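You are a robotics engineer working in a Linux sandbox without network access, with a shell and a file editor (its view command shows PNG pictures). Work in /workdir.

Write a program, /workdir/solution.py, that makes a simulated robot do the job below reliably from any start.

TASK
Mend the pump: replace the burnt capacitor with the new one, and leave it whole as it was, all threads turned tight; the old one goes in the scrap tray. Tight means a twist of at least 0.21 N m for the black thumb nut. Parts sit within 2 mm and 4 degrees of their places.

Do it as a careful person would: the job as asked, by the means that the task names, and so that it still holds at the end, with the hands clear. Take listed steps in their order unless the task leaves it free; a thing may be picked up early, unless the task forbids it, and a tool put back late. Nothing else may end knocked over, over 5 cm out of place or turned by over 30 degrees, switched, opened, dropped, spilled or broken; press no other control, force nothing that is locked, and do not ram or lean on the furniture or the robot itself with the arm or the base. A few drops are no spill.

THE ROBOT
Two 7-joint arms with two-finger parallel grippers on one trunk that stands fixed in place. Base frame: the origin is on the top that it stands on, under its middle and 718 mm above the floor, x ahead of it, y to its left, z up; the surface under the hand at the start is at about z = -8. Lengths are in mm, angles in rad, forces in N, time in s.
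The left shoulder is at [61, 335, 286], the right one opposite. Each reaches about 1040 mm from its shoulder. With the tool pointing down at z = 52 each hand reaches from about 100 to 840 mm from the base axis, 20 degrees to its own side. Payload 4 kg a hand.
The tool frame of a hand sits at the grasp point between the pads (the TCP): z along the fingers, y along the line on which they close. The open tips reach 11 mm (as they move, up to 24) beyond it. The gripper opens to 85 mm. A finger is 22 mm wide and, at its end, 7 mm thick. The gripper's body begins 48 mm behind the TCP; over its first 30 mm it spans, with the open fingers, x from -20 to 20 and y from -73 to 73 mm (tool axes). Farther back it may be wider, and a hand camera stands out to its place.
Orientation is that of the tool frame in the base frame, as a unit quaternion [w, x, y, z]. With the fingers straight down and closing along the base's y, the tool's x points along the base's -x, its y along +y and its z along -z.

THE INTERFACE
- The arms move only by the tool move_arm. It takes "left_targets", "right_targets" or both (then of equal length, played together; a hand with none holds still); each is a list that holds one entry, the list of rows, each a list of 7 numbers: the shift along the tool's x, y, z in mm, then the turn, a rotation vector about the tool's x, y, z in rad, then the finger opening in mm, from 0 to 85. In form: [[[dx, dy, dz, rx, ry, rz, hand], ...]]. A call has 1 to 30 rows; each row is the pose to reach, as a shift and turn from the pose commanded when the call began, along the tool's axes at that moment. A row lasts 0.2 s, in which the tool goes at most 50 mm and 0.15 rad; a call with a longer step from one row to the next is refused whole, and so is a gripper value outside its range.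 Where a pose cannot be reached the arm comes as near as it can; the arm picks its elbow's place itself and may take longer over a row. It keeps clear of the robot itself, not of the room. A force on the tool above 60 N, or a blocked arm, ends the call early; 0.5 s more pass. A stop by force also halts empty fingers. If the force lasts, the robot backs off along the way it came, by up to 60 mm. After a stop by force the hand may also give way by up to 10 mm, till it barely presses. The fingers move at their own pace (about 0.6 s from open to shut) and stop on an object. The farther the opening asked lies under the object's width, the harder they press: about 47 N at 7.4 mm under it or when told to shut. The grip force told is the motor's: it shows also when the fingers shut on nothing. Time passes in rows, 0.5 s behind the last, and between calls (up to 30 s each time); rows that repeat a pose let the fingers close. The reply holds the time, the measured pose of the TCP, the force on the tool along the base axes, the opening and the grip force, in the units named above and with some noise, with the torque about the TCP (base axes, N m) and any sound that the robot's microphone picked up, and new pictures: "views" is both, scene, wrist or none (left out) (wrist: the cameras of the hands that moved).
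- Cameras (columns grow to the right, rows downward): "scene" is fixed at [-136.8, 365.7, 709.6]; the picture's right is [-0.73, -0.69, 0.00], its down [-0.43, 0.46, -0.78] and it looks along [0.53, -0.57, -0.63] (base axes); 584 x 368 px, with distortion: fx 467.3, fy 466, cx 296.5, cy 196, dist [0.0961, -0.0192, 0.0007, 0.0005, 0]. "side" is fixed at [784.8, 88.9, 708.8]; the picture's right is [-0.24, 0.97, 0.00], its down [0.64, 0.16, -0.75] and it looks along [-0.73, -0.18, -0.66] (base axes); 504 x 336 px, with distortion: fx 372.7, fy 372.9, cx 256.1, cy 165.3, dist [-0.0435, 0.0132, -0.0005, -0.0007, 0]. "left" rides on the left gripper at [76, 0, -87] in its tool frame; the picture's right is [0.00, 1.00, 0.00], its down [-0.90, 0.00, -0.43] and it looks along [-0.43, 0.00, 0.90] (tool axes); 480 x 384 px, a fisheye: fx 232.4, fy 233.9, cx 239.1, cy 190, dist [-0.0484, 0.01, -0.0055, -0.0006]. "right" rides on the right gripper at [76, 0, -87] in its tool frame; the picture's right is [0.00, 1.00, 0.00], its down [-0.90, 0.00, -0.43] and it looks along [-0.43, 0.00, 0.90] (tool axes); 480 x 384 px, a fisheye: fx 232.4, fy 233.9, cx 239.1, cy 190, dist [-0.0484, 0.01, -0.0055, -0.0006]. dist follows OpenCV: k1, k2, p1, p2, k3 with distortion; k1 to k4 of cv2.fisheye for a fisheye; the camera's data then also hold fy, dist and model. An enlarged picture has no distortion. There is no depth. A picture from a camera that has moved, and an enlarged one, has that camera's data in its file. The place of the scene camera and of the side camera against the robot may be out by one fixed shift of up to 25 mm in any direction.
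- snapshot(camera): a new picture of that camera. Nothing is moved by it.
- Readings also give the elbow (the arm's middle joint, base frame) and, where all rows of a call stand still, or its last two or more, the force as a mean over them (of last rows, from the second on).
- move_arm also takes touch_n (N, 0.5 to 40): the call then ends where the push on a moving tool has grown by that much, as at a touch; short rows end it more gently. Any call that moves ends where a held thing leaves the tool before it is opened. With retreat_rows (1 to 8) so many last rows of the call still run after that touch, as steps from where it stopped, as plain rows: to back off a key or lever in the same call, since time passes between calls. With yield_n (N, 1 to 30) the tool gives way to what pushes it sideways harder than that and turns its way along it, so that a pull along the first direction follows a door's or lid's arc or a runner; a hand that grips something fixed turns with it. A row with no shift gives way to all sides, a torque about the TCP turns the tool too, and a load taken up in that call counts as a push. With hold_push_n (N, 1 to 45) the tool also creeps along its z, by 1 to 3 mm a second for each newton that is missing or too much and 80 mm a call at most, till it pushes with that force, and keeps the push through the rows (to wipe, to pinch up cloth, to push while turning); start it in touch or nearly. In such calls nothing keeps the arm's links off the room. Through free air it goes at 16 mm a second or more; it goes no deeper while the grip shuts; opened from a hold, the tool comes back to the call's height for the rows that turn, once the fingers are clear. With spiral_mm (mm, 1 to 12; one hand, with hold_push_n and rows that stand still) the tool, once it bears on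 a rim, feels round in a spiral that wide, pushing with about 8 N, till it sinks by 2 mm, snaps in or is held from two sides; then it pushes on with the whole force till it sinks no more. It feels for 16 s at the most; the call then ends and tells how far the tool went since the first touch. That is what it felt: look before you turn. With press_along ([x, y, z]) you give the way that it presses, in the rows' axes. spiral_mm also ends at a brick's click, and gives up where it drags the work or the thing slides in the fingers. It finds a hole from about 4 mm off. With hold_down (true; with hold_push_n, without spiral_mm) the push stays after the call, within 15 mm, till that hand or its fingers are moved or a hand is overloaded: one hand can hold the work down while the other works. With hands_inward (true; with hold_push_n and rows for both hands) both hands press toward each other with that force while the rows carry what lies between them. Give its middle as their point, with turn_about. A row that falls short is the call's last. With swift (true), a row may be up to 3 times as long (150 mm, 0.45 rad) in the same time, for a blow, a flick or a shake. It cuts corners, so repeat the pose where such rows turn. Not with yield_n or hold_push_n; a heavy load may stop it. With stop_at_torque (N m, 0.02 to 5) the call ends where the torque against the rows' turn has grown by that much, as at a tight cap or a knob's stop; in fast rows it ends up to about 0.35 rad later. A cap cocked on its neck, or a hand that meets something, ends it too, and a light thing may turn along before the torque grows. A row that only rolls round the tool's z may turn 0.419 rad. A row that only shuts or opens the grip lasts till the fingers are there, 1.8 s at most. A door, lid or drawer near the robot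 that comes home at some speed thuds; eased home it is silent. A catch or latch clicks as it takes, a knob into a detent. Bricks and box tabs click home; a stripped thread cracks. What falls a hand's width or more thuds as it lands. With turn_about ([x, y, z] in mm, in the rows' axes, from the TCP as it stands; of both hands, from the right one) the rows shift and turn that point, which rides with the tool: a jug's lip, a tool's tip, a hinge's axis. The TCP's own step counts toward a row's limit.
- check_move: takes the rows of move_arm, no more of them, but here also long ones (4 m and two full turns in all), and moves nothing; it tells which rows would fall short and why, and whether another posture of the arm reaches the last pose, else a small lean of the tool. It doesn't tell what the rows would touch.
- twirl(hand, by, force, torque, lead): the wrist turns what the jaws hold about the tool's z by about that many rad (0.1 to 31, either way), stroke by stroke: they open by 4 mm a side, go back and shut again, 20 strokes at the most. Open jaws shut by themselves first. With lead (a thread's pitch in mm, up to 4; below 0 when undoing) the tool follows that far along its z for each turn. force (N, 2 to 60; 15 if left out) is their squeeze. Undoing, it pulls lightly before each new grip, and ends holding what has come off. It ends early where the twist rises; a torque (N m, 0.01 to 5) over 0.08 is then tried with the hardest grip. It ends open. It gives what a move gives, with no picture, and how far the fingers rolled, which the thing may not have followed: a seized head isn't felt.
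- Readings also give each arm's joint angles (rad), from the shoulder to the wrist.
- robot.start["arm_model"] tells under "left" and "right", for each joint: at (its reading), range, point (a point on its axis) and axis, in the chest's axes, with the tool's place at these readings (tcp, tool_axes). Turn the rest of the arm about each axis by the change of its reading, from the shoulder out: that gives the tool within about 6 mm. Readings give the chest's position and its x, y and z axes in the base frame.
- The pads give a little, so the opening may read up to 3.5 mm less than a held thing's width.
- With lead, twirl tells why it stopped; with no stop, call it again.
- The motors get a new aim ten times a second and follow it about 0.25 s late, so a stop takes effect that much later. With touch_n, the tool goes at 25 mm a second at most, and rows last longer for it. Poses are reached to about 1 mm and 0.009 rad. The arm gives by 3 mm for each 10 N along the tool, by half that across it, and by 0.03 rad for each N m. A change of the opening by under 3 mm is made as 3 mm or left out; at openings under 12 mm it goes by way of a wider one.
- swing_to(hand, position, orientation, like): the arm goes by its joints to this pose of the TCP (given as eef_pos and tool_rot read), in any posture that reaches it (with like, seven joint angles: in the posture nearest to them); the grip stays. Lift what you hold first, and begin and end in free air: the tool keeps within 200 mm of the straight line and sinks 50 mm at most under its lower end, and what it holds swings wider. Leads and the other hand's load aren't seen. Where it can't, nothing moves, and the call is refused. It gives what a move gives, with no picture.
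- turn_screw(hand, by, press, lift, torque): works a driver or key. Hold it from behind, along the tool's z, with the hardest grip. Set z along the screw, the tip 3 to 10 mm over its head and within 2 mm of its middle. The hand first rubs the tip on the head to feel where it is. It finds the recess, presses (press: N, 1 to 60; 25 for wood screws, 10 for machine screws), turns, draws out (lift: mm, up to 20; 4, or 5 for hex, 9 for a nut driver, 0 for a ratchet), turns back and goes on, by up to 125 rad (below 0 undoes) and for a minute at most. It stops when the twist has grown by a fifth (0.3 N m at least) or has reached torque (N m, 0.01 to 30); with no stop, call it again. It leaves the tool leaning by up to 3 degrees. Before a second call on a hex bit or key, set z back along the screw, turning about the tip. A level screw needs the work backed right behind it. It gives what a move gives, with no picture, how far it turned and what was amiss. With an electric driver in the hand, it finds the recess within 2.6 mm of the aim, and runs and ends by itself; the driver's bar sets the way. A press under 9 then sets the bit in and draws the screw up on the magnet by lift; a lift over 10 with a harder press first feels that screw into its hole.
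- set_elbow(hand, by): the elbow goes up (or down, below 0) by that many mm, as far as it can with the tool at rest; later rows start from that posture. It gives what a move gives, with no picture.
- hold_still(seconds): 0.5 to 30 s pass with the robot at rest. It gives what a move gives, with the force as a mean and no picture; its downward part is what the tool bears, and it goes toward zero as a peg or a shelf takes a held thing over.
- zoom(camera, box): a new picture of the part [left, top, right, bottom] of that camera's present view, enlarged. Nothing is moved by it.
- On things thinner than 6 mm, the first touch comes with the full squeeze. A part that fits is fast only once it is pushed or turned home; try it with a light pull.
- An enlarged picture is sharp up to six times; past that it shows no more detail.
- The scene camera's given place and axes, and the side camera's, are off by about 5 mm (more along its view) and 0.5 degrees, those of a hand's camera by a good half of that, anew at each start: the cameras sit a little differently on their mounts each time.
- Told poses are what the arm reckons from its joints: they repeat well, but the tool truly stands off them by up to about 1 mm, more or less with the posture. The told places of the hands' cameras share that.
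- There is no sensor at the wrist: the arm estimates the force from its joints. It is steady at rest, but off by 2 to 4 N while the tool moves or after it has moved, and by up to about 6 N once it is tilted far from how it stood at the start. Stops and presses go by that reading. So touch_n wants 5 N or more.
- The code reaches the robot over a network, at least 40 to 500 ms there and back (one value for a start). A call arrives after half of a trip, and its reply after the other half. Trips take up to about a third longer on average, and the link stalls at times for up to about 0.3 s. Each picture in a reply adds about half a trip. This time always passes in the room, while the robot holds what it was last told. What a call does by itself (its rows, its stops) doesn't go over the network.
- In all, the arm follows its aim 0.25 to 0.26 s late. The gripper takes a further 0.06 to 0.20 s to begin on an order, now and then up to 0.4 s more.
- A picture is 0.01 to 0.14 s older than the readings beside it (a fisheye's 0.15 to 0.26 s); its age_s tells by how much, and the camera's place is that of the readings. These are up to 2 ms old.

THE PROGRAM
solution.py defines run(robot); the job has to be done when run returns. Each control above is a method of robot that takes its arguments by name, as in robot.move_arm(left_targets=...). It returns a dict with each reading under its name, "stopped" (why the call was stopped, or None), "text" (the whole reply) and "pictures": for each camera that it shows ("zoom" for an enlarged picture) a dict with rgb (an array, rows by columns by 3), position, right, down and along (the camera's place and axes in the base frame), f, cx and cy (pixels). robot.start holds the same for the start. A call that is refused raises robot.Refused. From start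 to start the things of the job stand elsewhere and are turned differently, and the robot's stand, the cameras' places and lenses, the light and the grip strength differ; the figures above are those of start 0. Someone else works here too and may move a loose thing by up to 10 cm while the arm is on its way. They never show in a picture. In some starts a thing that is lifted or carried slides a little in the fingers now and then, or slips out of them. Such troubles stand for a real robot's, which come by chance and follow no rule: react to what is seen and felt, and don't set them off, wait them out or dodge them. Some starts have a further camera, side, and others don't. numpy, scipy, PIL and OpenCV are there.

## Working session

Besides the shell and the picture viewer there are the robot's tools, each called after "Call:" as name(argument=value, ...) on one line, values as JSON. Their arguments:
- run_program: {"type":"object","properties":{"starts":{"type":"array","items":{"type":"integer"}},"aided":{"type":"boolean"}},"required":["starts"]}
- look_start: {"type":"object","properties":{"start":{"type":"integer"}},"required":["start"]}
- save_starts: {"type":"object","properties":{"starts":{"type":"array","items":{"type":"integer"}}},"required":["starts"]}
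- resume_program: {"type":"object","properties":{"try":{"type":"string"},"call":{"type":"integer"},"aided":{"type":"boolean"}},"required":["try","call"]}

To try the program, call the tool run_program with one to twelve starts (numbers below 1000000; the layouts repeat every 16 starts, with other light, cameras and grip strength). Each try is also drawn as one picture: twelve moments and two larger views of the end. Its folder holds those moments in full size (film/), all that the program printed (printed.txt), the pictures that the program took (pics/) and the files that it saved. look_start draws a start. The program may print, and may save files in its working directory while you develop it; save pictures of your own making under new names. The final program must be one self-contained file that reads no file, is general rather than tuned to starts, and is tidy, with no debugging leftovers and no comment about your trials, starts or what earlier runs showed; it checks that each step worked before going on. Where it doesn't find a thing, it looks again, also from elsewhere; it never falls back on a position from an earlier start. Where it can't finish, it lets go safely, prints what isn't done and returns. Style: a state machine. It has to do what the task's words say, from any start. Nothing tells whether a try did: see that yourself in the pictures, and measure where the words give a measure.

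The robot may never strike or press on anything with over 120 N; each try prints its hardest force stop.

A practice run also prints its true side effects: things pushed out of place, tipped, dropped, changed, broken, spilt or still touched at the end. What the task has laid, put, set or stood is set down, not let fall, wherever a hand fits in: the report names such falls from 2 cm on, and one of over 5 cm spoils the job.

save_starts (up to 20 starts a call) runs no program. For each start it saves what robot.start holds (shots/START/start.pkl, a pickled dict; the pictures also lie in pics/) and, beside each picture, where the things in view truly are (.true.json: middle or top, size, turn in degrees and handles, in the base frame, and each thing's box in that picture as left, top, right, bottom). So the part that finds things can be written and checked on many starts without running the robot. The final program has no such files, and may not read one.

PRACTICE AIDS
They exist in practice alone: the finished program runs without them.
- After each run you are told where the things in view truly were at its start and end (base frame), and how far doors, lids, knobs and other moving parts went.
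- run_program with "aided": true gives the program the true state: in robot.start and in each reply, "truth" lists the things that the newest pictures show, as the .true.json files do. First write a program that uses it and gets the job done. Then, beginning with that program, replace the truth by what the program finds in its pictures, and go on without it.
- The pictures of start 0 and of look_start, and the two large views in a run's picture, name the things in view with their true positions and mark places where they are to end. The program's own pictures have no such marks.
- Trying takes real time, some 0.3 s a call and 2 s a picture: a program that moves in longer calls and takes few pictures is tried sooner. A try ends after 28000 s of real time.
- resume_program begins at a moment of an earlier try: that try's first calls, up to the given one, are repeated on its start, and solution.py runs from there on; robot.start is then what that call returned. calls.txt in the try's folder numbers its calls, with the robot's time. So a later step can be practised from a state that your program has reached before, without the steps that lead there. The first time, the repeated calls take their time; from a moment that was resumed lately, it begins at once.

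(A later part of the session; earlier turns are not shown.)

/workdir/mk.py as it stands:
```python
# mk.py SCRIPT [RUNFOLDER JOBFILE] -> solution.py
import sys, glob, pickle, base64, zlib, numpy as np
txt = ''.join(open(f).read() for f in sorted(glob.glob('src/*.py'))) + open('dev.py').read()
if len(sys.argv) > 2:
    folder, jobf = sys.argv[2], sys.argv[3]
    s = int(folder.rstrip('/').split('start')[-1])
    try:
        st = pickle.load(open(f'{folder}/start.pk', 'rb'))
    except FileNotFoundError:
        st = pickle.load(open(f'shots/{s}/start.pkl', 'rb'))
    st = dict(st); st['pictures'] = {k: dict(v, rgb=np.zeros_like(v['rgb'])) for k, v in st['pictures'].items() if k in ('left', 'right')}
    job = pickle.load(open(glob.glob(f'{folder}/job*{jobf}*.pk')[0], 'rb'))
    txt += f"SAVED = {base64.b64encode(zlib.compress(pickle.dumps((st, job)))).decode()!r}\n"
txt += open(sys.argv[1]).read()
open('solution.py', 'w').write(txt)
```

```bash
cd /workdir && grep -v "swing_to" runs/030_start73/log.txt | sed -E 's/ q=\[[^]]*\]//; s/ M=\[[^]]*\]//' | cut -c1-170 | head -130
```

```text
== take_nut #1 t=748.3 main=left size=0.962 table=-3.4 cpu=1
  #2 move_arm left n=8  t=750.8 p=[306.8, -152.7, 55.3] F=[3.1, 0.6, 1.5] w=66.3/0.1 
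  #3 move_arm left n=10  t=753.8 p=[320.7, -100.4, 60.8] F=[1.4, 1.4, 0.9] w=42.4/0.0 
  #5 move_arm left n=1  t=757.6 p=[321.4, -100.9, 60.5] F=[1.9, 0.8, 0.2] w=42.4/0.1 
  #6 move_arm left n=2  t=758.9 p=[322.1, -100.1, 61.5] F=[2.0, 0.2, 0.3] w=42.4/0.1 
  #7 move_arm left n=2  t=760.1 p=[321.9, -100.5, 60.4] F=[2.5, 0.3, 1.7] w=42.4/0.0 
  #8 move_arm left n=10 {'touch_n': 10.0} t=763.0 p=[312.4, -133.0, 23.5] F=[2.1, 1.0, 1.0] w=42.4/0.1 
  #9 move_arm left n=1  t=764.4 p=[313.1, -132.1, 23.5] F=[2.2, 2.1, 1.0] w=27.9/39.9 
  #10 move_arm left n=4  t=766.1 p=[321.7, -99.6, 61.5] F=[1.5, 1.2, 0.6] w=27.9/40.1 
   place pump [189.24 -53.72 173.09] x [-0.13 -0.99 -0.  ] z [ 0. -0.  1.]
   place stud [189.24 -53.72 173.09] x [-0.13 -0.99 -0.  ] z [ 0. -0.  1.]
   place nut [ 310.17 -143.75   12.16] x [1. 0. 0.] z [ 0. -0. -1.]
   place cover [189.77 -52.84 172.59] x [-0.13 -0.99 -0.  ] z [-0. -0.  1.]
   place old [ 251.83 -278.57   11.67] x [ 0.17  0.71 -0.68] z [0.16 0.67 0.73]
   place leaflet [364.69  -2.62  -5.  ] x [ 0.21 -0.98  0.  ] z [0.49 0.1  0.87]
   place tray [ 254.49 -263.     -5.  ] x [0.24 0.97 0.  ] z [0. 0. 1.]
   place block [228.71 174.26  -5.  ] x [0.02 1.   0.  ] z [0. 0. 1.]
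   place new [194.54 -13.55 117.47] x [-0.13 -0.99 -0.  ] z [ 0. -0.  1.]
== park_nut #10 t=766.1 main=left size=0.962 table=-3.4 cpu=1
  #11 move_arm left n=12  t=770.0 p=[325.6, -136.8, 283.0] F=[2.1, 2.3, 0.1] w=27.9/39.8 
  #12 move_arm left n=11  t=773.0 p=[291.3, -81.7, 241.9] F=[2.2, 3.2, 0.9] w=27.9/40.3 
  #13 move_arm left n=11  t=776.2 p=[308.9, -5.5, 67.6] F=[1.4, 0.6, -1.4] w=27.9/39.8 
  #14 move_arm left n=8 {'touch_n': 10.0} t=778.7 p=[309.1, -5.2, 29.9] F=[0.6, 0.5, 0.4] w=27.9/39.7 
  #15 move_arm left n=15 {'touch_n': 7.0} t=781.8 p=[308.8, -5.2, 21.5] F=[2.0, 0.8, 2.1] w=27.9/40.3 stopped in row 12 (left hand): the force on the tool changed by as m
  #16 move_arm left n=1  t=783.1 p=[309.0, -5.1, 21.5] F=[2.6, 0.9, 1.6] w=40.1/0.1 
  #17 move_arm left n=2  t=784.3 p=[308.8, -5.0, 71.4] F=[1.6, 2.1, -0.6] w=40.1/0.0 
   place nut [308.86   6.13   9.48] x [0.97 0.   0.26] z [-0.  1. -0.]
== take_nut #17 t=784.3 main=left size=0.962 table=-3.4 cpu=2
  #18 move_arm left n=9  t=787.0 p=[309.6, 12.6, 69.6] F=[1.3, 2.4, 1.5] w=40.1/0.0 
  #19 move_arm left n=12  t=790.4 p=[291.4, 57.4, 338.1] F=[0.8, 2.1, 1.4] w=42.8/0.1 
  #20 move_arm left n=12  t=793.6 p=[287.4, -26.2, 199.8] F=[-0.3, 2.0, 3.4] w=42.8/0.0 
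  #21 move_arm left n=11  t=796.7 p=[309.1, 66.1, 60.0] F=[2.6, 0.1, 1.8] w=42.8/0.0 
  #23 move_arm left n=1  t=800.4 p=[308.3, 64.8, 60.7] F=[1.7, 0.2, -0.4] w=42.8/0.1 
  #24 move_arm left n=2  t=801.6 p=[309.0, 65.3, 59.6] F=[1.7, 1.1, 1.1] w=42.8/0.1 
  #25 move_arm left n=2  t=803.1 p=[309.2, 65.5, 60.8] F=[1.0, 0.8, 0.4] w=42.8/0.1 
  #26 move_arm left n=11 {'touch_n': 10.0} t=806.1 p=[308.0, 28.2, 26.8] F=[2.2, 2.0, 0.5] w=42.8/0.1 
  #27 move_arm left n=1  t=808.1 p=[308.0, 28.4, 27.0] F=[1.6, 1.9, 0.3] w=28.3/40.2 
  #28 move_arm left n=4  t=809.7 p=[307.7, 66.1, 60.1] F=[3.7, 1.0, 0.4] w=28.3/39.9 
== park_nut #28 t=809.7 main=left size=0.962 table=-3.4 cpu=2
  #29 move_arm left n=13  t=814.1 p=[293.0, -23.3, 189.6] F=[2.6, 1.4, 0.4] w=28.3/40.1 
  #30 move_arm left n=12  t=817.4 p=[265.4, 22.0, 290.5] F=[2.2, 0.9, 0.5] w=28.3/39.7 
  #31 move_arm left n=12  t=820.6 p=[315.6, 55.2, 383.8] F=[1.1, 0.8, 0.7] w=28.3/40.1 
  #32 move_arm left n=12  t=823.8 p=[269.2, -113.9, 258.2] F=[0.9, 2.7, 2.0] w=28.3/39.5 
  #33 move_arm left n=12  t=827.1 p=[314.4, -126.9, 63.5] F=[1.0, 1.7, 1.2] w=28.3/39.2 
  #35 move_arm left n=8 {'touch_n': 10.0} t=834.5 p=[314.4, -126.8, 26.6] F=[2.9, 1.8, -0.3] w=28.3/39.4 
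  #36 move_arm left n=15 {'touch_n': 7.0} t=837.3 p=[314.6, -126.9, 20.3] F=[2.7, 2.1, 1.1] w=28.3/39.6 stopped in row 10 (left hand): the force on the tool changed by as
  #37 move_arm left n=1  t=838.6 p=[314.5, -126.9, 20.2] F=[1.6, 1.8, 1.0] w=40.5/0.1 
  #38 move_arm left n=2  t=840.0 p=[314.5, -126.6, 70.1] F=[2.7, 1.8, 0.2] w=40.5/0.0 
   place nut [ 309.43 -143.7    -1.95] x [-0.87  0.5  -0.01] z [-0.01  0.    1.  ]
== take_nut #38 t=840.0 main=left size=0.962 table=-3.4 cpu=3
  #39 move_arm left n=9  t=842.7 p=[281.9, -129.0, 141.2] F=[1.1, 0.9, -0.2] w=40.5/0.1 
  #40 move_arm left n=8  t=845.3 p=[300.3, -141.4, 73.8] F=[2.9, 1.9, 0.5] w=40.5/0.1 
  picture v041_take_nut_zl
    fit nut 1 found 0.05 moved [  0.11 -16.84  -0.11] turned [-0.01  0.03  2.39]
    fit nut 1 found 0.06 moved [  1.17 -16.78  -0.09] turned [-0.05 -0.04  2.38]
!! TROUBLE take_nut the nut is not where it was ['take_nut', 'see']
take_nut: the nut is not where it was
== recover #41 t=845.3 main=left size=0.962 table=-3.4 cpu=7
  #42 move_arm left n=3  t=851.5 p=[275.2, -123.2, 173.8] F=[2.2, 0.4, 0.2] w=85.1/0.1 
  picture v043_recover_zl
  #44 move_arm left n=4  t=854.1 p=[322.0, -220.1, 82.0] F=[0.3, 3.3, 1.4] w=85.1/0.1 
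  picture v045_recover_zl
    fit nut 1 found 0.62 moved [ 0.37 -1.88  0.8 ] turned [ 0.01 -0.   -3.31]
    fit nut 1 found 0.41 moved [ 1.26 -2.2  -1.63] turned [-0.03  0.03  3.3 ]
   place nut [ 335.03 -229.12   13.35] x [-0.91  0.41 -0.  ] z [-0. -0. -1.]
== take_nut #45 t=854.1 main=left size=0.962 table=-3.4 cpu=10
  #46 move_arm left n=12  t=860.6 p=[333.9, -226.1, 69.1] F=[0.6, 1.6, 0.9] w=85.1/0.1 
  #47 move_arm left n=12  t=863.9 p=[345.1, -231.0, 56.7] F=[1.1, 0.4, 0.3] w=85.1/0.1 
  picture v048_take_nut_zl
    fit nut 1 found 0.55 moved [-1.31  0.76  0.02] turned [ 0.08  0.15 -0.06]
    fit nut 1 found 0.51 moved [-1.76  0.83 -4.66] turned [ 0.14 -0.23  0.09]
  #49 move_arm left n=8  t=871.3 p=[289.3, -221.0, 61.7] F=[1.5, 1.0, 0.8] w=42.0/0.0 
  #50 move_arm left n=1  t=872.3 p=[289.4, -220.9, 61.3] F=[1.7, 1.0, 1.2] w=42.0/0.0 
  #51 move_arm left n=2  t=873.6 p=[288.6, -221.8, 62.6] F=[2.2, 1.5, 0.9] w=42.0/0.1 
  #52 move_arm left n=2  t=874.8 p=[290.0, -221.6, 61.2] F=[2.2, 0.6, 0.6] w=41.6/0.0 
  #53 move_arm left n=10 {'touch_n': 10.0} t=877.6 p=[321.9, -226.4, 24.0] F=[1.9, 1.1, 0.7] w=41.6/0.0 
  #54 move_arm left n=1  t=879.1 p=[321.6, -226.3, 24.3] F=[1.8, 1.2, 0.9] w=27.6/40.2 
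  #55 move_arm left n=4  t=880.8 p=[288.9, -221.0, 62.0] F=[1.4, -0.4, 0.0] w=27.6/39.8 
   place nut [ 333.73 -228.37   13.37] x [-0.91  0.41  0.  ] z [-0. -0. -1.]
== park_nut #55 t=880.8 main=left size=0.962 table=-3.4 cpu=15
  #56 move_arm left n=11  t=884.4 p=[348.3, -144.6, 83.5] F=[1.8, 0.6, -0.2] w=27.6/39.6 
  #57 move_arm left n=11  t=887.5 p=[355.1, -69.8, 103.2] F=[2.1, -0.3, -0.5] w=27.6/39.5 
  #58 move_arm left n=10  t=890.3 p=[329.2, -20.6, 127.2] F=[1.2, 0.6, 0.1] w=27.6/39.9 
  #60 move_arm left n=10  t=895.8 p=[308.9, -3.9, 67.5] F=[3.0, -0.7, 0.7] w=27.6/39.5 
  #61 move_arm left n=8 {'touch_n': 10.0} t=898.3 p=[309.3, -5.7, 30.8] F=[0.2, 2.0, -0.4] w=27.6/39.1 
  #62 move_arm left n=16 {'touch_n': 7.0} t=901.5 p=[309.6, -5.1, 22.4] F=[1.1, 0.4, 1.6] w=27.6/39.8 stopped in row 12 (left hand): the force on the tool changed by as m
  #63 move_arm left n=1  t=902.7 p=[309.5, -5.1, 22.3] F=[1.2, 0.1, 1.1] w=40.1/0.0 
  #64 move_arm left n=2  t=903.9 p=[309.4, -4.4, 72.1] F=[1.9, 1.1, -0.9] w=40.1/0.1 
   place nut [309.53   5.83  10.1 ] x [ 0.25 -0.    0.97] z [-0.  1.  0.]
== take_nut #64 t=903.9 main=left size=0.962 table=-3.4 cpu=16
  #65 move_arm left n=9  t=906.6 p=[309.4, 11.9, 70.0] F=[1.3, 0.3, 2.2] w=40.1/0.0 
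  picture v066_take_nut_zl
    fit nut 1 found 0.41 moved [ 2.04  8.8  -1.19] turned [ 0.49  0.36 -9.22]
    fit nut 1 found 0.62 moved [ 2.26  3.41 -0.94] turned [ 0.52 -0.37  9.2 ]
  #67 move_arm left n=13  t=915.1 p=[311.5, 62.5, 65.5] F=[3.2, -0.7, 2.7] w=43.1/0.1 
  #68 move_arm left n=1  t=916.2 p=[311.7, 62.1, 65.9] F=[3.0, -0.8, 2.7] w=43.1/0.0 
  #69 move_arm left n=11 {'touch_n': 10.0} t=919.2 p=[310.7, 29.4, 27.6] F=[1.8, 1.5, 1.3] w=43.1/0.1 
  #70 move_arm left n=1  t=920.6 p=[310.9, 29.8, 28.0] F=[1.4, 1.5, 2.5] w=28.3/39.9 
  #71 move_arm left n=4  t=922.3 p=[310.6, 63.1, 65.6] F=[1.8, 2.3, 1.3] w=28.3/39.8 
   place nut [311.8    9.24   9.16] x [0.41 0.   0.91] z [-0.01  1.    0.  ]
== park_nut #71 t=922.3 main=left size=0.962 table=-3.4 cpu=21
  #72 move_arm left n=14  t=926.9 p=[314.4, 66.1, 198.2] F=[1.3, 2.7, 1.0] w=28.3/40.1 
  #73 move_arm left n=14  t=930.5 p=[300.1, 61.0, 296.4] F=[0.2, 1.1, -0.4] w=28.3/39.3 
  #74 move_arm left n=14  t=934.3 p=[316.3, 29.2, 374.0] F=[2.9, 0.4, 1.0] w=28.3/39.7 
  #76 move_arm left n=13  t=940.4 p=[217.4, -120.2, 228.8] F=[1.4, 1.4, 1.2] w=28.3/39.3 
  #77 move_arm left n=13  t=943.9 p=[55.6, -182.5, 62.4] F=[2.0, 2.0, 1.0] w=28.3/39.3 
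  #78 move_arm left n=8 {'touch_n': 10.0} t=946.3 p=[56.4, -181.5, 25.1] F=[2.5, 0.4, 1.6] w=28.3/40.4 
  #79 move_arm left n=15 {'touch_n': 7.0} t=949.2 p=[56.5, -181.5, 18.6] F=[2.3, 0.9, 1.0] w=28.3/39.9 stopped in row 10 (left hand): the force on the tool changed by as 
  #80 move_arm left n=1  t=950.6 p=[56.4, -181.5, 18.6] F=[2.3, 0.7, 0.3] w=40.5/0.0 
  #81 move_arm left n=2  t=951.8 p=[56.5, -181.0, 68.9] F=[2.3, 2.3, 0.5] w=40.5/0.0 
   place nut [  39.65 -173.09   -1.99] x [ 1.   -0.01  0.  ] z [-0. -0.  1.]
== take_nut #81 t=951.8 main=left size=0.962 table=-3.4 cpu=22
  #82 move_arm left n=8  t=954.5 p=[50.0, -176.1, 74.4] F=[1.7, 1.8, -0.1] w=40.5/0.1 
  picture v083_take_nut_zl
    fit nut 1 found 0.45 moved [-1.23 -0.34  3.34] turned [ 0.   -0.03 -0.94]
    fit nut 1 found 0.79 moved [-1.92 -0.14 -0.63] turned [0.06 0.23 1.63]
  #84 move_arm left n=1  t=959.6 p=[38.0, -173.6, 73.9] F=[4.1, 1.0, -0.3] w=40.5/0.1 
  #85 move_arm left n=1  t=960.7 p=[37.9, -173.5, 74.0] F=[4.3, 1.2, -0.2] w=40.5/0.0 
  #86 move_arm left n=2  t=961.9 p=[38.0, -173.0, 72.7] F=[2.6, 0.8, 1.0] w=40.5/0.0 
  #87 move_arm left n=2  t=963.1 p=[37.9, -173.4, 74.2] F=[1.7, 1.2, 1.0] w=40.5/0.1 
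  #88 move_arm left n=11 {'touch_n': 10.0} t=966.1 p=[37.8, -173.4, 23.1] F=[3.3, 1.3, 0.4] w=40.5/0.0 
  #89 move_arm left n=1  t=967.4 p=[37.8, -173.5, 23.5] F=[3.4, 1.4, 0.7] w=27.9/39.7 
  #90 move_arm left n=4  t=969.0 p=[37.2, -173.6, 73.5] F=[2.4, 1.1, 0.3] w=27.9/39.9 
   place nut [  37.73 -173.23   -2.61] x [ 1.    0.02 -0.  ] z [ 0. -0.  1.]
== start_nut #90 t=969.0 main=left size=0.962 table=-3.4 cpu=26
  #91 move_arm left n=14  t=972.8 p=[86.1, -145.0, 180.8] F=[1.4, 2.0, -1.0] w=27.9/39.6 
  #92 move_arm left n=13  t=976.2 p=[139.8, -95.7, 218.4] F=[0.5, 1.4, 1.0] w=27.9/39.9 
  #94 move_arm left n=13  t=982.4 p=[177.9, -42.6, 247.9] F=[1.2, 0.7, -0.2] w=27.9/39.8 
  picture v095_start_nut_zl
  #96 move_arm left n=1  t=984.0 p=[190.5, -53.4, 239.1] F=[1.9, 1.5, 0.5] w=27.9/40.0 
```

View /workdir/runs/030_start73/film.png

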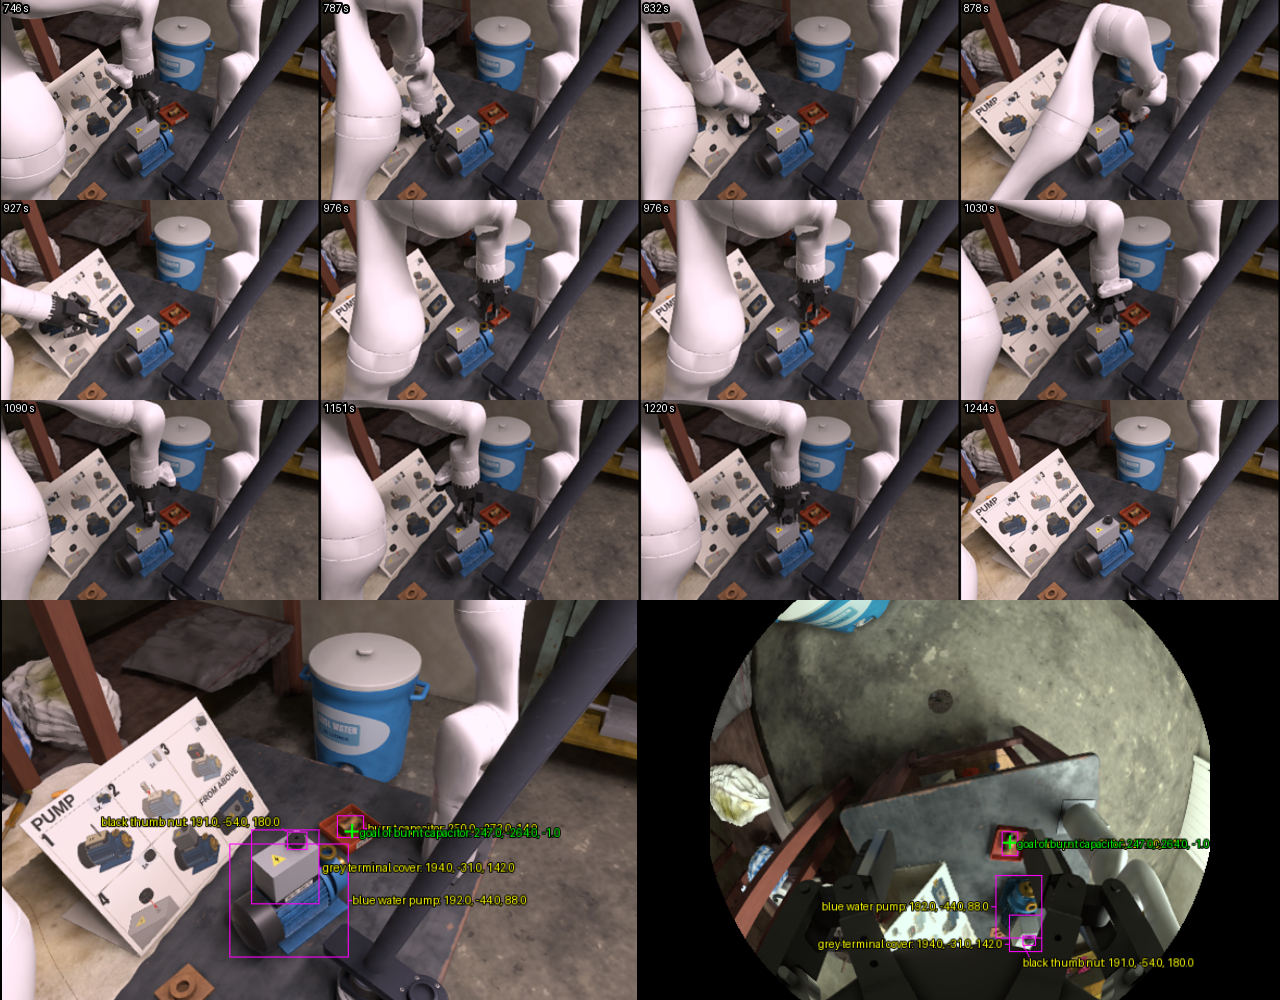

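```bash
cd /workdir && python3 mk.py go.py && cp -r src src_031
```

```text
(no output)
```

Call:
run_program(starts=[81,82,83,85,86,87,89,90,91,96,116,120], aided=true)

```text
start 81: the program ran to its end; ended at 1145 s after 353 calls; force stops 0; side effects: none; picture: runs/031_start81/film.png
truly, at the start (base frame, mm): blue water pump middle [223.0, 41.0, 86.0], turned -84.0 degrees; grey terminal cover middle [222.0, 53.0, 138.0], turned -84.0 degrees; new capacitor middle [220.0, 168.0, 9.0], turned -69.0 degrees; black thumb nut middle [224.0, 31.0, 177.0], turned -61.0 degrees; scrap tray top [247.0, -156.0, -1.0], turned -52.0 degrees; water pump leaflet middle [461.0, 74.0, 121.0], turned -81.0 degrees; scrap tray middle [247.0, -156.0, 7.0], turned -52.0 degrees; spares block middle [206.0, 248.0, 5.0], turned -54.0 degrees
truly, at the end (base frame, mm): blue water pump middle [224.0, 40.0, 86.0], turned -84.0 degrees; grey terminal cover middle [223.0, 52.0, 138.0], turned -84.0 degrees; new capacitor middle [221.0, 69.0, 132.0], turned 95.0 degrees; black thumb nut middle [225.0, 30.0, 176.0], turned 59.0 degrees; burnt capacitor middle [245.0, -153.0, 13.0], turned 39.0 degrees; scrap tray top [247.0, -156.0, -1.0], turned -52.0 degrees
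truly, parts that move: red side cutters handle turns from 0 (shut) to 38 (open) degrees: -0 at the start, -0 to -0 on the way, -0 at the end; orange side cutters handle turns from 0 (shut) to 38 (open) degrees: 0 at the start, 0 to 0 on the way, 0 at the end
plug_in#223: the new capacitor has rolled in the fingers
END finish 1144.9 right

start 82: the program ran to its end; ended at 898 s after 329 calls; force stops 0; side effects: none; picture: runs/031_start82/film.png
truly, at the start (base frame, mm): blue water pump middle [292.0, -14.0, 90.0], turned -86.0 degrees; grey terminal cover middle [291.0, -2.0, 144.0], turned -86.0 degrees; new capacitor middle [265.0, 233.0, 11.0], turned 117.0 degrees; black thumb nut middle [292.0, -24.0, 183.0], turned 109.0 degrees; scrap tray top [191.0, -277.0, 1.0], turned -100.0 degrees; water pump leaflet middle [467.0, -90.0, 125.0], turned -103.0 degrees; spares block middle [317.0, 175.0, 7.0], turned -77.0 degrees
truly, at the end (base frame, mm): blue water pump middle [292.0, -15.0, 90.0], turned -86.0 degrees; grey terminal cover middle [291.0, -2.0, 144.0], turned -87.0 degrees; new capacitor middle [290.0, 15.0, 137.0], turned 93.0 degrees; black thumb nut middle [293.0, -25.0, 183.0], turned -143.0 degrees; burnt capacitor middle [192.0, -277.0, 16.0], turned 139.0 degrees; scrap tray top [191.0, -277.0, 1.0], turned -100.0 degrees
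truly, parts that move: red side cutters handle turns from 0 (shut) to 38 (open) degrees: -0 at the start, -0 to -0 on the way, -0 at the end; orange side cutters handle turns from 0 (shut) to 38 (open) degrees: 0 at the start, 0 to 0 on the way, 0 at the end
take_cover#233: the left hand met something on its way in
take_cover#236: the cover is not where it was
END finish 897.5 left

start 83: the program ran to its end; ended at 1006 s after 325 calls; force stops 0; side effects: none; picture: runs/031_start83/film.png
truly, at the start (base frame, mm): blue water pump middle [125.0, -3.0, 89.0], turned -104.0 degrees; grey terminal cover middle [128.0, 10.0, 145.0], turned -104.0 degrees; new capacitor middle [282.0, 221.0, 11.0], turned 134.0 degrees; black thumb nut middle [123.0, -13.0, 185.0], turned 63.0 degrees; scrap tray top [183.0, -240.0, -2.0], turned -73.0 degrees; water pump leaflet middle [468.0, -89.0, 117.0], turned -102.0 degrees; spares block middle [263.0, 165.0, 4.0], turned -92.0 degrees
truly, at the end (base frame, mm): blue water pump middle [125.0, -3.0, 89.0], turned -104.0 degrees; grey terminal cover middle [128.0, 9.0, 145.0], turned -103.0 degrees; new capacitor middle [133.0, 27.0, 138.0], turned -103.0 degrees; black thumb nut middle [123.0, -13.0, 185.0], turned 30.0 degrees; burnt capacitor middle [184.0, -236.0, 12.0], turned -12.0 degrees; scrap tray top [183.0, -240.0, -2.0], turned -73.0 degrees
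truly, parts that move: red side cutters handle turns from 0 (shut) to 38 (open) degrees: -0 at the start, -0 to -0 on the way, -0 at the end; orange side cutters handle turns from 0 (shut) to 38 (open) degrees: 0 at the start, 0 to 0 on the way, 0 at the end
END finish 1005.9 left

start 85: the program ran to its end; ended at 910 s after 319 calls; force stops 0; side effects: none; picture: runs/031_start85/film.png
truly, at the start (base frame, mm): blue water pump middle [153.0, -109.0, 86.0], turned -68.0 degrees; grey terminal cover middle [148.0, -98.0, 141.0], turned -68.0 degrees; new capacitor middle [307.0, 75.0, 6.0], turned -143.0 degrees; black thumb nut middle [157.0, -119.0, 183.0], turned -100.0 degrees; scrap tray top [303.0, -297.0, -5.0], turned -81.0 degrees; water pump leaflet middle [474.0, -90.0, 115.0], turned -85.0 degrees; red side cutters middle [678.0, -40.0, 0.0], turned 50.0 degrees; work cloth middle [609.0, 141.0, -8.0], its own corners [[295.0, 513.0, -7.0], [414.0, -294.0, -8.0], [885.0, -191.0, -9.0], [813.0, 542.0, -8.0]], 100% lying open
truly, at the end (base frame, mm): blue water pump middle [154.0, -111.0, 86.0], turned -68.0 degrees; grey terminal cover middle [149.0, -99.0, 141.0], turned -68.0 degrees; new capacitor middle [143.0, -83.0, 135.0], turned -69.0 degrees; black thumb nut middle [158.0, -121.0, 181.0], turned 31.0 degrees; burnt capacitor middle [303.0, -299.0, 10.0], turned 9.0 degrees; scrap tray top [303.0, -297.0, -5.0], turned -81.0 degrees
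truly, parts that move: red side cutters handle turns from 0 (shut) to 38 (open) degrees: -0 at the start, -0 to -0 on the way, -0 at the end; orange side cutters handle turns from 0 (shut) to 38 (open) degrees: 0 at the start, 0 to 0 on the way, 0 at the end
END finish 910.0 right

start 86: the program ran to its end; ended at 1123 s after 322 calls; force stops 0; side effects: none; picture: runs/031_start86/film.png
truly, at the start (base frame, mm): blue water pump middle [149.0, 31.0, 91.0], turned -105.0 degrees; grey terminal cover middle [152.0, 43.0, 149.0], turned -105.0 degrees; new capacitor middle [373.0, 149.0, 8.0], turned 146.0 degrees; black thumb nut middle [146.0, 20.0, 190.0], turned -10.0 degrees; scrap tray top [243.0, -222.0, -4.0], turned -73.0 degrees; water pump leaflet middle [453.0, -42.0, 122.0], turned -100.0 degrees; scrap tray middle [243.0, -222.0, 5.0], turned -73.0 degrees; spares block middle [277.0, 188.0, 3.0], turned -112.0 degrees; red side cutters middle [662.0, -47.0, 2.0], turned 35.0 degrees; red side cutters handle middle [665.0, -73.0, 2.0], turned to -0.0 degrees (shut 0.0, open 38.0)
truly, at the end (base frame, mm): blue water pump middle [149.0, 30.0, 91.0], turned -105.0 degrees; grey terminal cover middle [152.0, 43.0, 148.0], turned -105.0 degrees; new capacitor middle [156.0, 61.0, 142.0], turned 74.0 degrees; black thumb nut middle [146.0, 20.0, 189.0], turned 76.0 degrees; burnt capacitor middle [247.0, -225.0, 12.0], turned 47.0 degrees; scrap tray top [243.0, -222.0, -4.0], turned -73.0 degrees
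truly, parts that move: red side cutters handle turns from 0 (shut) to 38 (open) degrees: -0 at the start, -0 to -0 on the way, -0 at the end; orange side cutters handle turns from 0 (shut) to 38 (open) degrees: 0 at the start, 0 to 0 on the way, 0 at the end
END finish 1123.1 right

start 87: the program ran to its end; ended at 1098 s after 348 calls; force stops 0; side effects: none; picture: runs/031_start87/film.png
truly, at the start (base frame, mm): blue water pump middle [267.0, -32.0, 90.0], turned -98.0 degrees; grey terminal cover middle [269.0, -19.0, 145.0], turned -98.0 degrees; new capacitor middle [245.0, 219.0, 11.0], turned 132.0 degrees; black thumb nut middle [266.0, -42.0, 185.0], turned -98.0 degrees; scrap tray top [286.0, -289.0, -2.0], turned -58.0 degrees; water pump leaflet middle [477.0, -10.0, 118.0], turned -80.0 degrees; spares block middle [210.0, 161.0, 4.0], turned -99.0 degrees
truly, at the end (base frame, mm): blue water pump middle [266.0, -32.0, 90.0], turned -99.0 degrees; grey terminal cover middle [268.0, -19.0, 145.0], turned -99.0 degrees; new capacitor middle [271.0, -2.0, 138.0], turned 82.0 degrees; black thumb nut middle [264.0, -42.0, 185.0], turned 3.0 degrees; burnt capacitor middle [289.0, -289.0, 13.0], turned -117.0 degrees; scrap tray top [286.0, -289.0, -2.0], turned -58.0 degrees
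truly, parts that move: red side cutters handle turns from 0 (shut) to 38 (open) degrees: 0 at the start, 0 to 0 on the way, 0 at the end; orange side cutters handle turns from 0 (shut) to 38 (open) degrees: 0 at the start, 0 to 0 on the way, 0 at the end
plug_in#217: the new capacitor has rolled in the fingers
END finish 1098.2 left

start 89: the program ran to its end; ended at 1045 s after 325 calls; force stops 0; side effects: none; picture: runs/031_start89/film.png
truly, at the start (base frame, mm): blue water pump middle [192.0, -43.0, 88.0], turned -98.0 degrees; grey terminal cover middle [194.0, -31.0, 142.0], turned -98.0 degrees; new capacitor middle [289.0, 163.0, 12.0], turned 76.0 degrees; black thumb nut middle [191.0, -54.0, 180.0], turned -98.0 degrees; scrap tray top [254.0, -263.0, -1.0], turned -104.0 degrees; water pump leaflet middle [461.0, 10.0, 120.0], turned -77.0 degrees; scrap tray middle [254.0, -263.0, 9.0], turned -104.0 degrees
truly, at the end (base frame, mm): blue water pump middle [192.0, -43.0, 88.0], turned -98.0 degrees; grey terminal cover middle [194.0, -31.0, 142.0], turned -98.0 degrees; new capacitor middle [196.0, -14.0, 135.0], turned 83.0 degrees; black thumb nut middle [191.0, -54.0, 180.0], turned 26.0 degrees; burnt capacitor middle [254.0, -267.0, 14.0], turned 165.0 degrees; scrap tray top [254.0, -263.0, -1.0], turned -104.0 degrees
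truly, parts that move: red side cutters handle turns from 0 (shut) to 38 (open) degrees: 0 at the start, 0 to 0 on the way, 0 at the end; orange side cutters handle turns from 0 (shut) to 38 (open) degrees: -0 at the start, -0 to -0 on the way, -0 at the end
END finish 1045.0 left

start 90: the program ran to its end; ended at 851 s after 311 calls; force stops 0; side effects: none; picture: runs/031_start90/film.png
truly, at the start (base frame, mm): blue water pump middle [259.0, 14.0, 91.0], turned -108.0 degrees; grey terminal cover middle [263.0, 26.0, 145.0], turned -108.0 degrees; new capacitor middle [290.0, 211.0, 13.0], turned -10.0 degrees; black thumb nut middle [256.0, 4.0, 184.0], turned -108.0 degrees; scrap tray top [260.0, -241.0, 3.0], turned -85.0 degrees; water pump leaflet middle [471.0, -9.0, 126.0], turned -91.0 degrees; scrap tray middle [260.0, -241.0, 12.0], turned -85.0 degrees
truly, at the end (base frame, mm): blue water pump middle [260.0, 13.0, 91.0], turned -107.0 degrees; grey terminal cover middle [264.0, 25.0, 145.0], turned -107.0 degrees; new capacitor middle [269.0, 42.0, 139.0], turned -106.0 degrees; black thumb nut middle [331.0, 49.0, 12.0], turned 37.0 degrees; burnt capacitor middle [259.0, -244.0, 17.0], turned -26.0 degrees; scrap tray top [260.0, -241.0, 3.0], turned -85.0 degrees
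truly, parts that move: red side cutters handle turns from 0 (shut) to 38 (open) degrees: -0 at the start, -0 to -0 on the way, -0 at the end
tighten#287: the nut is not to be seen on the stud
tighten#290: the nut is not to be seen on the stud
tighten#293: the nut is not to be seen on the stud
tighten#296: the nut is not to be seen on the stud
tighten#299: the nut is not to be seen on the stud
tighten#302: the nut is not to be seen on the stud
tighten#305: the nut is not to be seen on the stud
tighten#308: the nut is not to be seen on the stud
END give_up 850.5 left

start 91: the program ran to its end; ended at 1083 s after 411 calls; force stops 0; side effects: none; picture: runs/031_start91/film.png
truly, at the start (base frame, mm): blue water pump middle [194.0, -153.0, 94.0], turned -13.0 degrees; grey terminal cover middle [182.0, -150.0, 149.0], turned -13.0 degrees; new capacitor middle [303.0, 78.0, 13.0], turned -19.0 degrees; black thumb nut middle [204.0, -156.0, 188.0], turned -13.0 degrees; scrap tray top [314.0, -347.0, 2.0], turned -62.0 degrees; water pump leaflet middle [483.0, -113.0, 126.0], turned -77.0 degrees; scrap tray middle [314.0, -347.0, 10.0], turned -62.0 degrees; spares block middle [243.0, 101.0, 9.0], turned -107.0 degrees
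truly, at the end (base frame, mm): blue water pump middle [196.0, -155.0, 94.0], turned -12.0 degrees; grey terminal cover middle [183.0, -153.0, 149.0], turned -12.0 degrees; new capacitor middle [166.0, -149.0, 142.0], turned 168.0 degrees; black thumb nut middle [206.0, -157.0, 188.0], turned -141.0 degrees; burnt capacitor middle [308.0, -351.0, 17.0], turned -31.0 degrees; scrap tray top [314.0, -347.0, 2.0], turned -62.0 degrees
truly, parts that move: red side cutters handle turns from 0 (shut) to 38 (open) degrees: -0 at the start, -0 to -0 on the way, -0 at the end; orange side cutters handle turns from 0 (shut) to 38 (open) degrees: 0 at the start, 0 to 0 on the way, 0 at the end
fit_cover#321: the cover does not go in
END finish 1083.3 left

start 96: the program ran to its end; ended at 1090 s after 396 calls; force stops 0; side effects: none; picture: runs/031_start96/film.png
truly, at the start (base frame, mm): blue water pump middle [286.0, -41.0, 83.0], turned -76.0 degrees; grey terminal cover middle [283.0, -29.0, 136.0], turned -76.0 degrees; new capacitor middle [275.0, 95.0, 6.0], turned -91.0 degrees; black thumb nut middle [288.0, -51.0, 176.0], turned -62.0 degrees; scrap tray top [355.0, -207.0, -4.0], turned -81.0 degrees; water pump leaflet middle [505.0, -14.0, 118.0], turned -79.0 degrees; scrap tray middle [355.0, -207.0, 5.0], turned -81.0 degrees
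truly, at the end (base frame, mm): blue water pump middle [286.0, -41.0, 83.0], turned -76.0 degrees; grey terminal cover middle [283.0, -30.0, 136.0], turned -76.0 degrees; new capacitor middle [279.0, -13.0, 130.0], turned -77.0 degrees; black thumb nut middle [289.0, -51.0, 174.0], turned 47.0 degrees; burnt capacitor middle [352.0, -206.0, 10.0], turned -171.0 degrees; scrap tray top [355.0, -207.0, -4.0], turned -81.0 degrees
truly, parts that move: red side cutters handle turns from 0 (shut) to 38 (open) degrees: -0 at the start, -0 to -0 on the way, -0 at the end; orange side cutters handle turns from 0 (shut) to 38 (open) degrees: 0 at the start, 0 to 0 on the way, 0 at the end
END finish 1090.2 right

start 116: the program ran to its end; ended at 832 s after 303 calls; force stops 0; side effects: none; picture: runs/031_start116/film.png
truly, at the start (base frame, mm): blue water pump middle [204.0, 372.0, 95.0], turned 72.0 degrees; grey terminal cover middle [199.0, 359.0, 156.0], turned 72.0 degrees; new capacitor middle [16.0, 66.0, 6.0], turned 69.0 degrees; black thumb nut middle [207.0, 384.0, 200.0], turned 72.0 degrees; scrap tray top [118.0, 634.0, -6.0], turned 63.0 degrees
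truly, at the end (base frame, mm): blue water pump middle [204.0, 372.0, 95.0], turned 72.0 degrees; grey terminal cover middle [148.0, 115.0, 25.0], turned 0.0 degrees; new capacitor middle [71.0, 56.0, 6.0], turned 78.0 degrees; black thumb nut middle [177.0, -3.0, -1.0], turned 61.0 degrees; burnt capacitor middle [121.0, 640.0, 10.0], turned -27.0 degrees; scrap tray top [118.0, 634.0, -6.0], turned 63.0 degrees
pick_new#178: the right hand finds no room there
pick_new#180: the new is not where it was
pick_new#202: the new is not where it was
pick_new#221: the new is not where it was
pick_new#242: the new is not where it was
pick_new#261: the new is not where it was
pick_new#280: the new is not where it was
pick_new#298: the new is not where it was
END give_up 832.1 right

start 120: the program ran to its end; ended at 934 s after 305 calls; force stops 0; side effects: none; picture: runs/031_start120/film.png
truly, at the start (base frame, mm): blue water pump middle [131.0, 16.0, 97.0], turned 87.0 degrees; grey terminal cover middle [130.0, 3.0, 155.0], turned 87.0 degrees; new capacitor middle [-9.0, -88.0, 14.0], turned -93.0 degrees; black thumb nut middle [132.0, 28.0, 196.0], turned -95.0 degrees; scrap tray top [15.0, 203.0, 2.0], turned 90.0 degrees
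truly, at the end (base frame, mm): blue water pump middle [132.0, 17.0, 97.0], turned 87.0 degrees; grey terminal cover middle [131.0, 3.0, 154.0], turned 87.0 degrees; new capacitor middle [130.0, -15.0, 147.0], turned -94.0 degrees; black thumb nut middle [133.0, 28.0, 195.0], turned 139.0 degrees; burnt capacitor middle [14.0, 185.0, 17.0], turned -121.0 degrees; scrap tray top [16.0, 203.0, 2.0], turned 90.0 degrees
END finish 934.5 right
```

```bash
cd /workdir && cat lg.sh; cat > ll.sh <<'E'
#!/bin/bash
# ll.sh RUN PATTERN N [WIDTH]
grep -v "swing_to" runs/$1/log.txt | grep -A$3 -m1 -- "$2" | sed -E 's/ q=\[[^]]*\]//; s/ M=\[[^]]*\]//; s/move_arm //; s/the force on the tool changed by as much as was asked/touch/' | cut -c1-${4:-160}
E
chmod +x ll.sh; ./ll.sh 031_start90 "== take_nut" 55 200
```

```text
#!/bin/bash
# lg.sh RUN FROM_PATTERN NLINES
grep -m1 -A${3:-40} -- "$2" runs/$1/log.txt | sed -E 's/ q=\[[^]]*\]//; s/The call ended early: //; s/move_arm //' | cut -c1-${W:-260}
== take_nut #258 t=741.3 main=left size=0.960 table=0.6 cpu=74
  #259 left n=10  t=744.5 p=[126.3, -147.8, 76.0] F=[1.1, 0.0, 2.0] w=66.4/0.0 
  picture v260_take_nut_zl
    fit nut 1 found 0.20 moved [-2.   -0.29  0.82] turned [ 0.1   0.1  -0.05]
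    fit nut 1 found 0.57 moved [-0.39  0.15  0.49] turned [ 0.1  -0.14 -0.4 ]
  #261 left n=1  t=749.2 p=[136.0, -145.4, 77.0] F=[0.5, -0.7, 1.1] w=42.3/0.1 
  #262 left n=1  t=750.2 p=[136.0, -145.4, 77.0] F=[0.5, -0.7, 1.1] w=42.3/0.1 
  #263 left n=10 {'touch_n': 10.0} t=753.1 p=[135.9, -145.4, 27.2] F=[1.6, -0.7, 1.7] w=42.3/0.1 
  #264 left n=1  t=754.4 p=[136.0, -145.5, 27.5] F=[1.7, -0.8, 1.8] w=27.7/39.7 
  #265 left n=4  t=756.0 p=[135.7, -145.5, 77.9] F=[1.2, 0.2, -1.9] w=27.2/40.1 
   place nut [ 136.   -145.92    1.16] x [ 0.86 -0.51  0.  ] z [-0.  0.  1.]
== start_nut #265 t=756.0 main=left size=0.960 table=0.6 cpu=77
  #266 left n=8  t=758.5 p=[224.4, -73.7, 195.6] F=[0.6, -0.6, -1.5] w=27.2/39.8 
  #267 left n=7  t=760.6 p=[264.1, 9.8, 252.0] F=[0.5, -0.5, 0.9] w=27.2/39.8 
  picture v268_start_nut_zl
  #269 left n=1  t=762.2 p=[256.8, 3.5, 243.0] F=[1.9, 0.4, 1.1] w=27.2/40.1 
  picture v270_start_nut_zl
    fit nut 1 found 0.61 moved [ 0.65 -0.07  0.36] turned [ 0.9  -0.72 -0.53]
    fit nut 1 found 0.32 moved [ 4.89 -0.06  1.46] turned [-0.57  0.75 -0.55]
    fit nut 1 found 0.61 moved [ 3.73 -0.06  0.65] turned [ 7.68 -7.52 -0.46]
    fit nut 1 found 0.61 moved [-2.4  -0.07  0.57] turned [-5.92  6.02 -0.47]
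    fit nut 1 found 0.32 moved [-3.9  -3.06  3.62] turned [ 3.63 12.13 19.25]
    fit nut 1 found 0.61 moved [ 0.01 -0.01  0.02] turned [ 0.11 -0.07 -0.04]
  #271 left n=2  t=768.9 p=[256.5, 4.0, 216.3] F=[2.1, -1.0, 1.9] w=27.2/39.6 
  #272 left n=20 {'touch_n': 6} t=771.6 p=[256.4, 4.6, 211.9] F=[1.0, -0.6, 2.8] w=27.2/39.6 stopped in row 10 (left hand): touch; the commanded pose now lies on the row's line, as far along as the to
  #273 left n=30 {'hold_push_n': 6.0} t=778.8 p=[255.3, 2.7, 211.8] F=[-1.0, 0.1, 6.8] w=27.2/39.3 
  #274 left n=5  t=780.6 p=[257.4, 3.8, 213.9] F=[2.1, 0.3, -1.2] w=27.2/39.9 
  #275 left n=3  t=781.9 p=[257.3, 3.4, 213.6] F=[1.6, 0.9, 8.5] w=27.2/39.9 
  #276 left n=1  t=783.5 p=[257.4, 3.4, 213.6] F=[2.2, -0.8, -0.7] w=43.1/0.0 
  #277 left n=1  t=784.5 p=[258.6, 4.6, 210.3] F=[0.7, -2.3, 0.3] w=43.1/0.0 
  #278 left n=2  t=785.7 p=[257.8, 3.5, 213.0] F=[1.6, -1.3, 0.7] w=43.1/0.1 
   place pump [256.75   3.71 177.22] x [-0.3  -0.95 -0.  ] z [-0.  0.  1.]
   place stud [256.75   3.71 177.22] x [-0.3  -0.95 -0.  ] z [-0.  0.  1.]
   place nut [257.26   3.77 186.9 ] x [-0.95  0.31 -0.  ] z [-0. -0.  1.]
   place cover [256.75   3.71 177.22] x [-0.3  -0.95 -0.  ] z [-0.  0.  1.]
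   place new [268.95  42.26 121.71] x [-0.3  -0.95 -0.  ] z [-0.  0.  1.]
== tighten #278 t=785.7 main=left size=0.960 table=0.6 cpu=82
  #279 twirl left n=0 {'by': 2.62, 'force': 25.0, 'lead': 1.0, 'torque': 0.42} t=806.1 p=[258.0, 3.6, 210.5] F=[2.4, -1.6, 0.3] w=0.0/30.3 heard: thud | fingers rolled: 2.269 | strokes: 2 | stopped: t
  #280 left n=2  t=807.3 p=[255.5, 3.2, 210.0] F=[3.4, -0.1, 1.1] w=0.0/30.8 
  #281 left n=1  t=808.7 p=[255.5, 3.2, 210.1] F=[3.3, 0.0, 1.1] w=50.4/0.0 
  #282 left n=2  t=809.9 p=[256.0, 3.3, 260.5] F=[1.6, -1.1, -0.5] w=50.4/0.1 
  #284 left n=12  t=816.5 p=[252.1, 21.8, 256.6] F=[2.0, -0.3, 0.0] w=50.4/0.0 
  #285 left n=12  t=819.7 p=[248.1, 40.5, 252.4] F=[2.6, -1.1, 1.0] w=50.4/0.0 
  picture v286_tighten_zl
  picture v287_tighten_zl
    fit nut 1 found 0.08 moved [ 0.21  0.41 -3.94] turned [-0.03 -0.11  1.29]
!! TROUBLE tighten the nut is not to be seen on the stud ['tighten', 'turn_nut', 'reach_nut', 'nut_height']
   place pump [256.94   3.33 176.65] x [-0.3  -0.95 -0.  ] z [-0. -0.  1.]
   place stud [256.94   3.33 176.65] x [-0.3  -0.95 -0.  ] z [-0. -0.  1.]
   place nut [256.94   3.33 176.65] x [-0.3  -0.95 -0.  ] z [-0. -0.  1.]
   place cover [256.94   3.33 176.65] x [-0.3  -0.95 -0.  ] z [-0. -0.  1.]
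   place new [269.12  41.9  121.14] x [-0.3  -0.95 -0.  ] z [-0. -0.  1.]
tighten: the nut is not to be seen on the stud
== recover #287 t=819.7 main=left size=0.960 table=0.6 cpu=83
== tighten #287 t=819.7 main=left size=0.960 table=0.6 cpu=83
  #288 left n=1  t=821.9 p=[248.2, 40.5, 251.2] F=[2.5, -1.1, 2.4] w=50.4/0.0 
```

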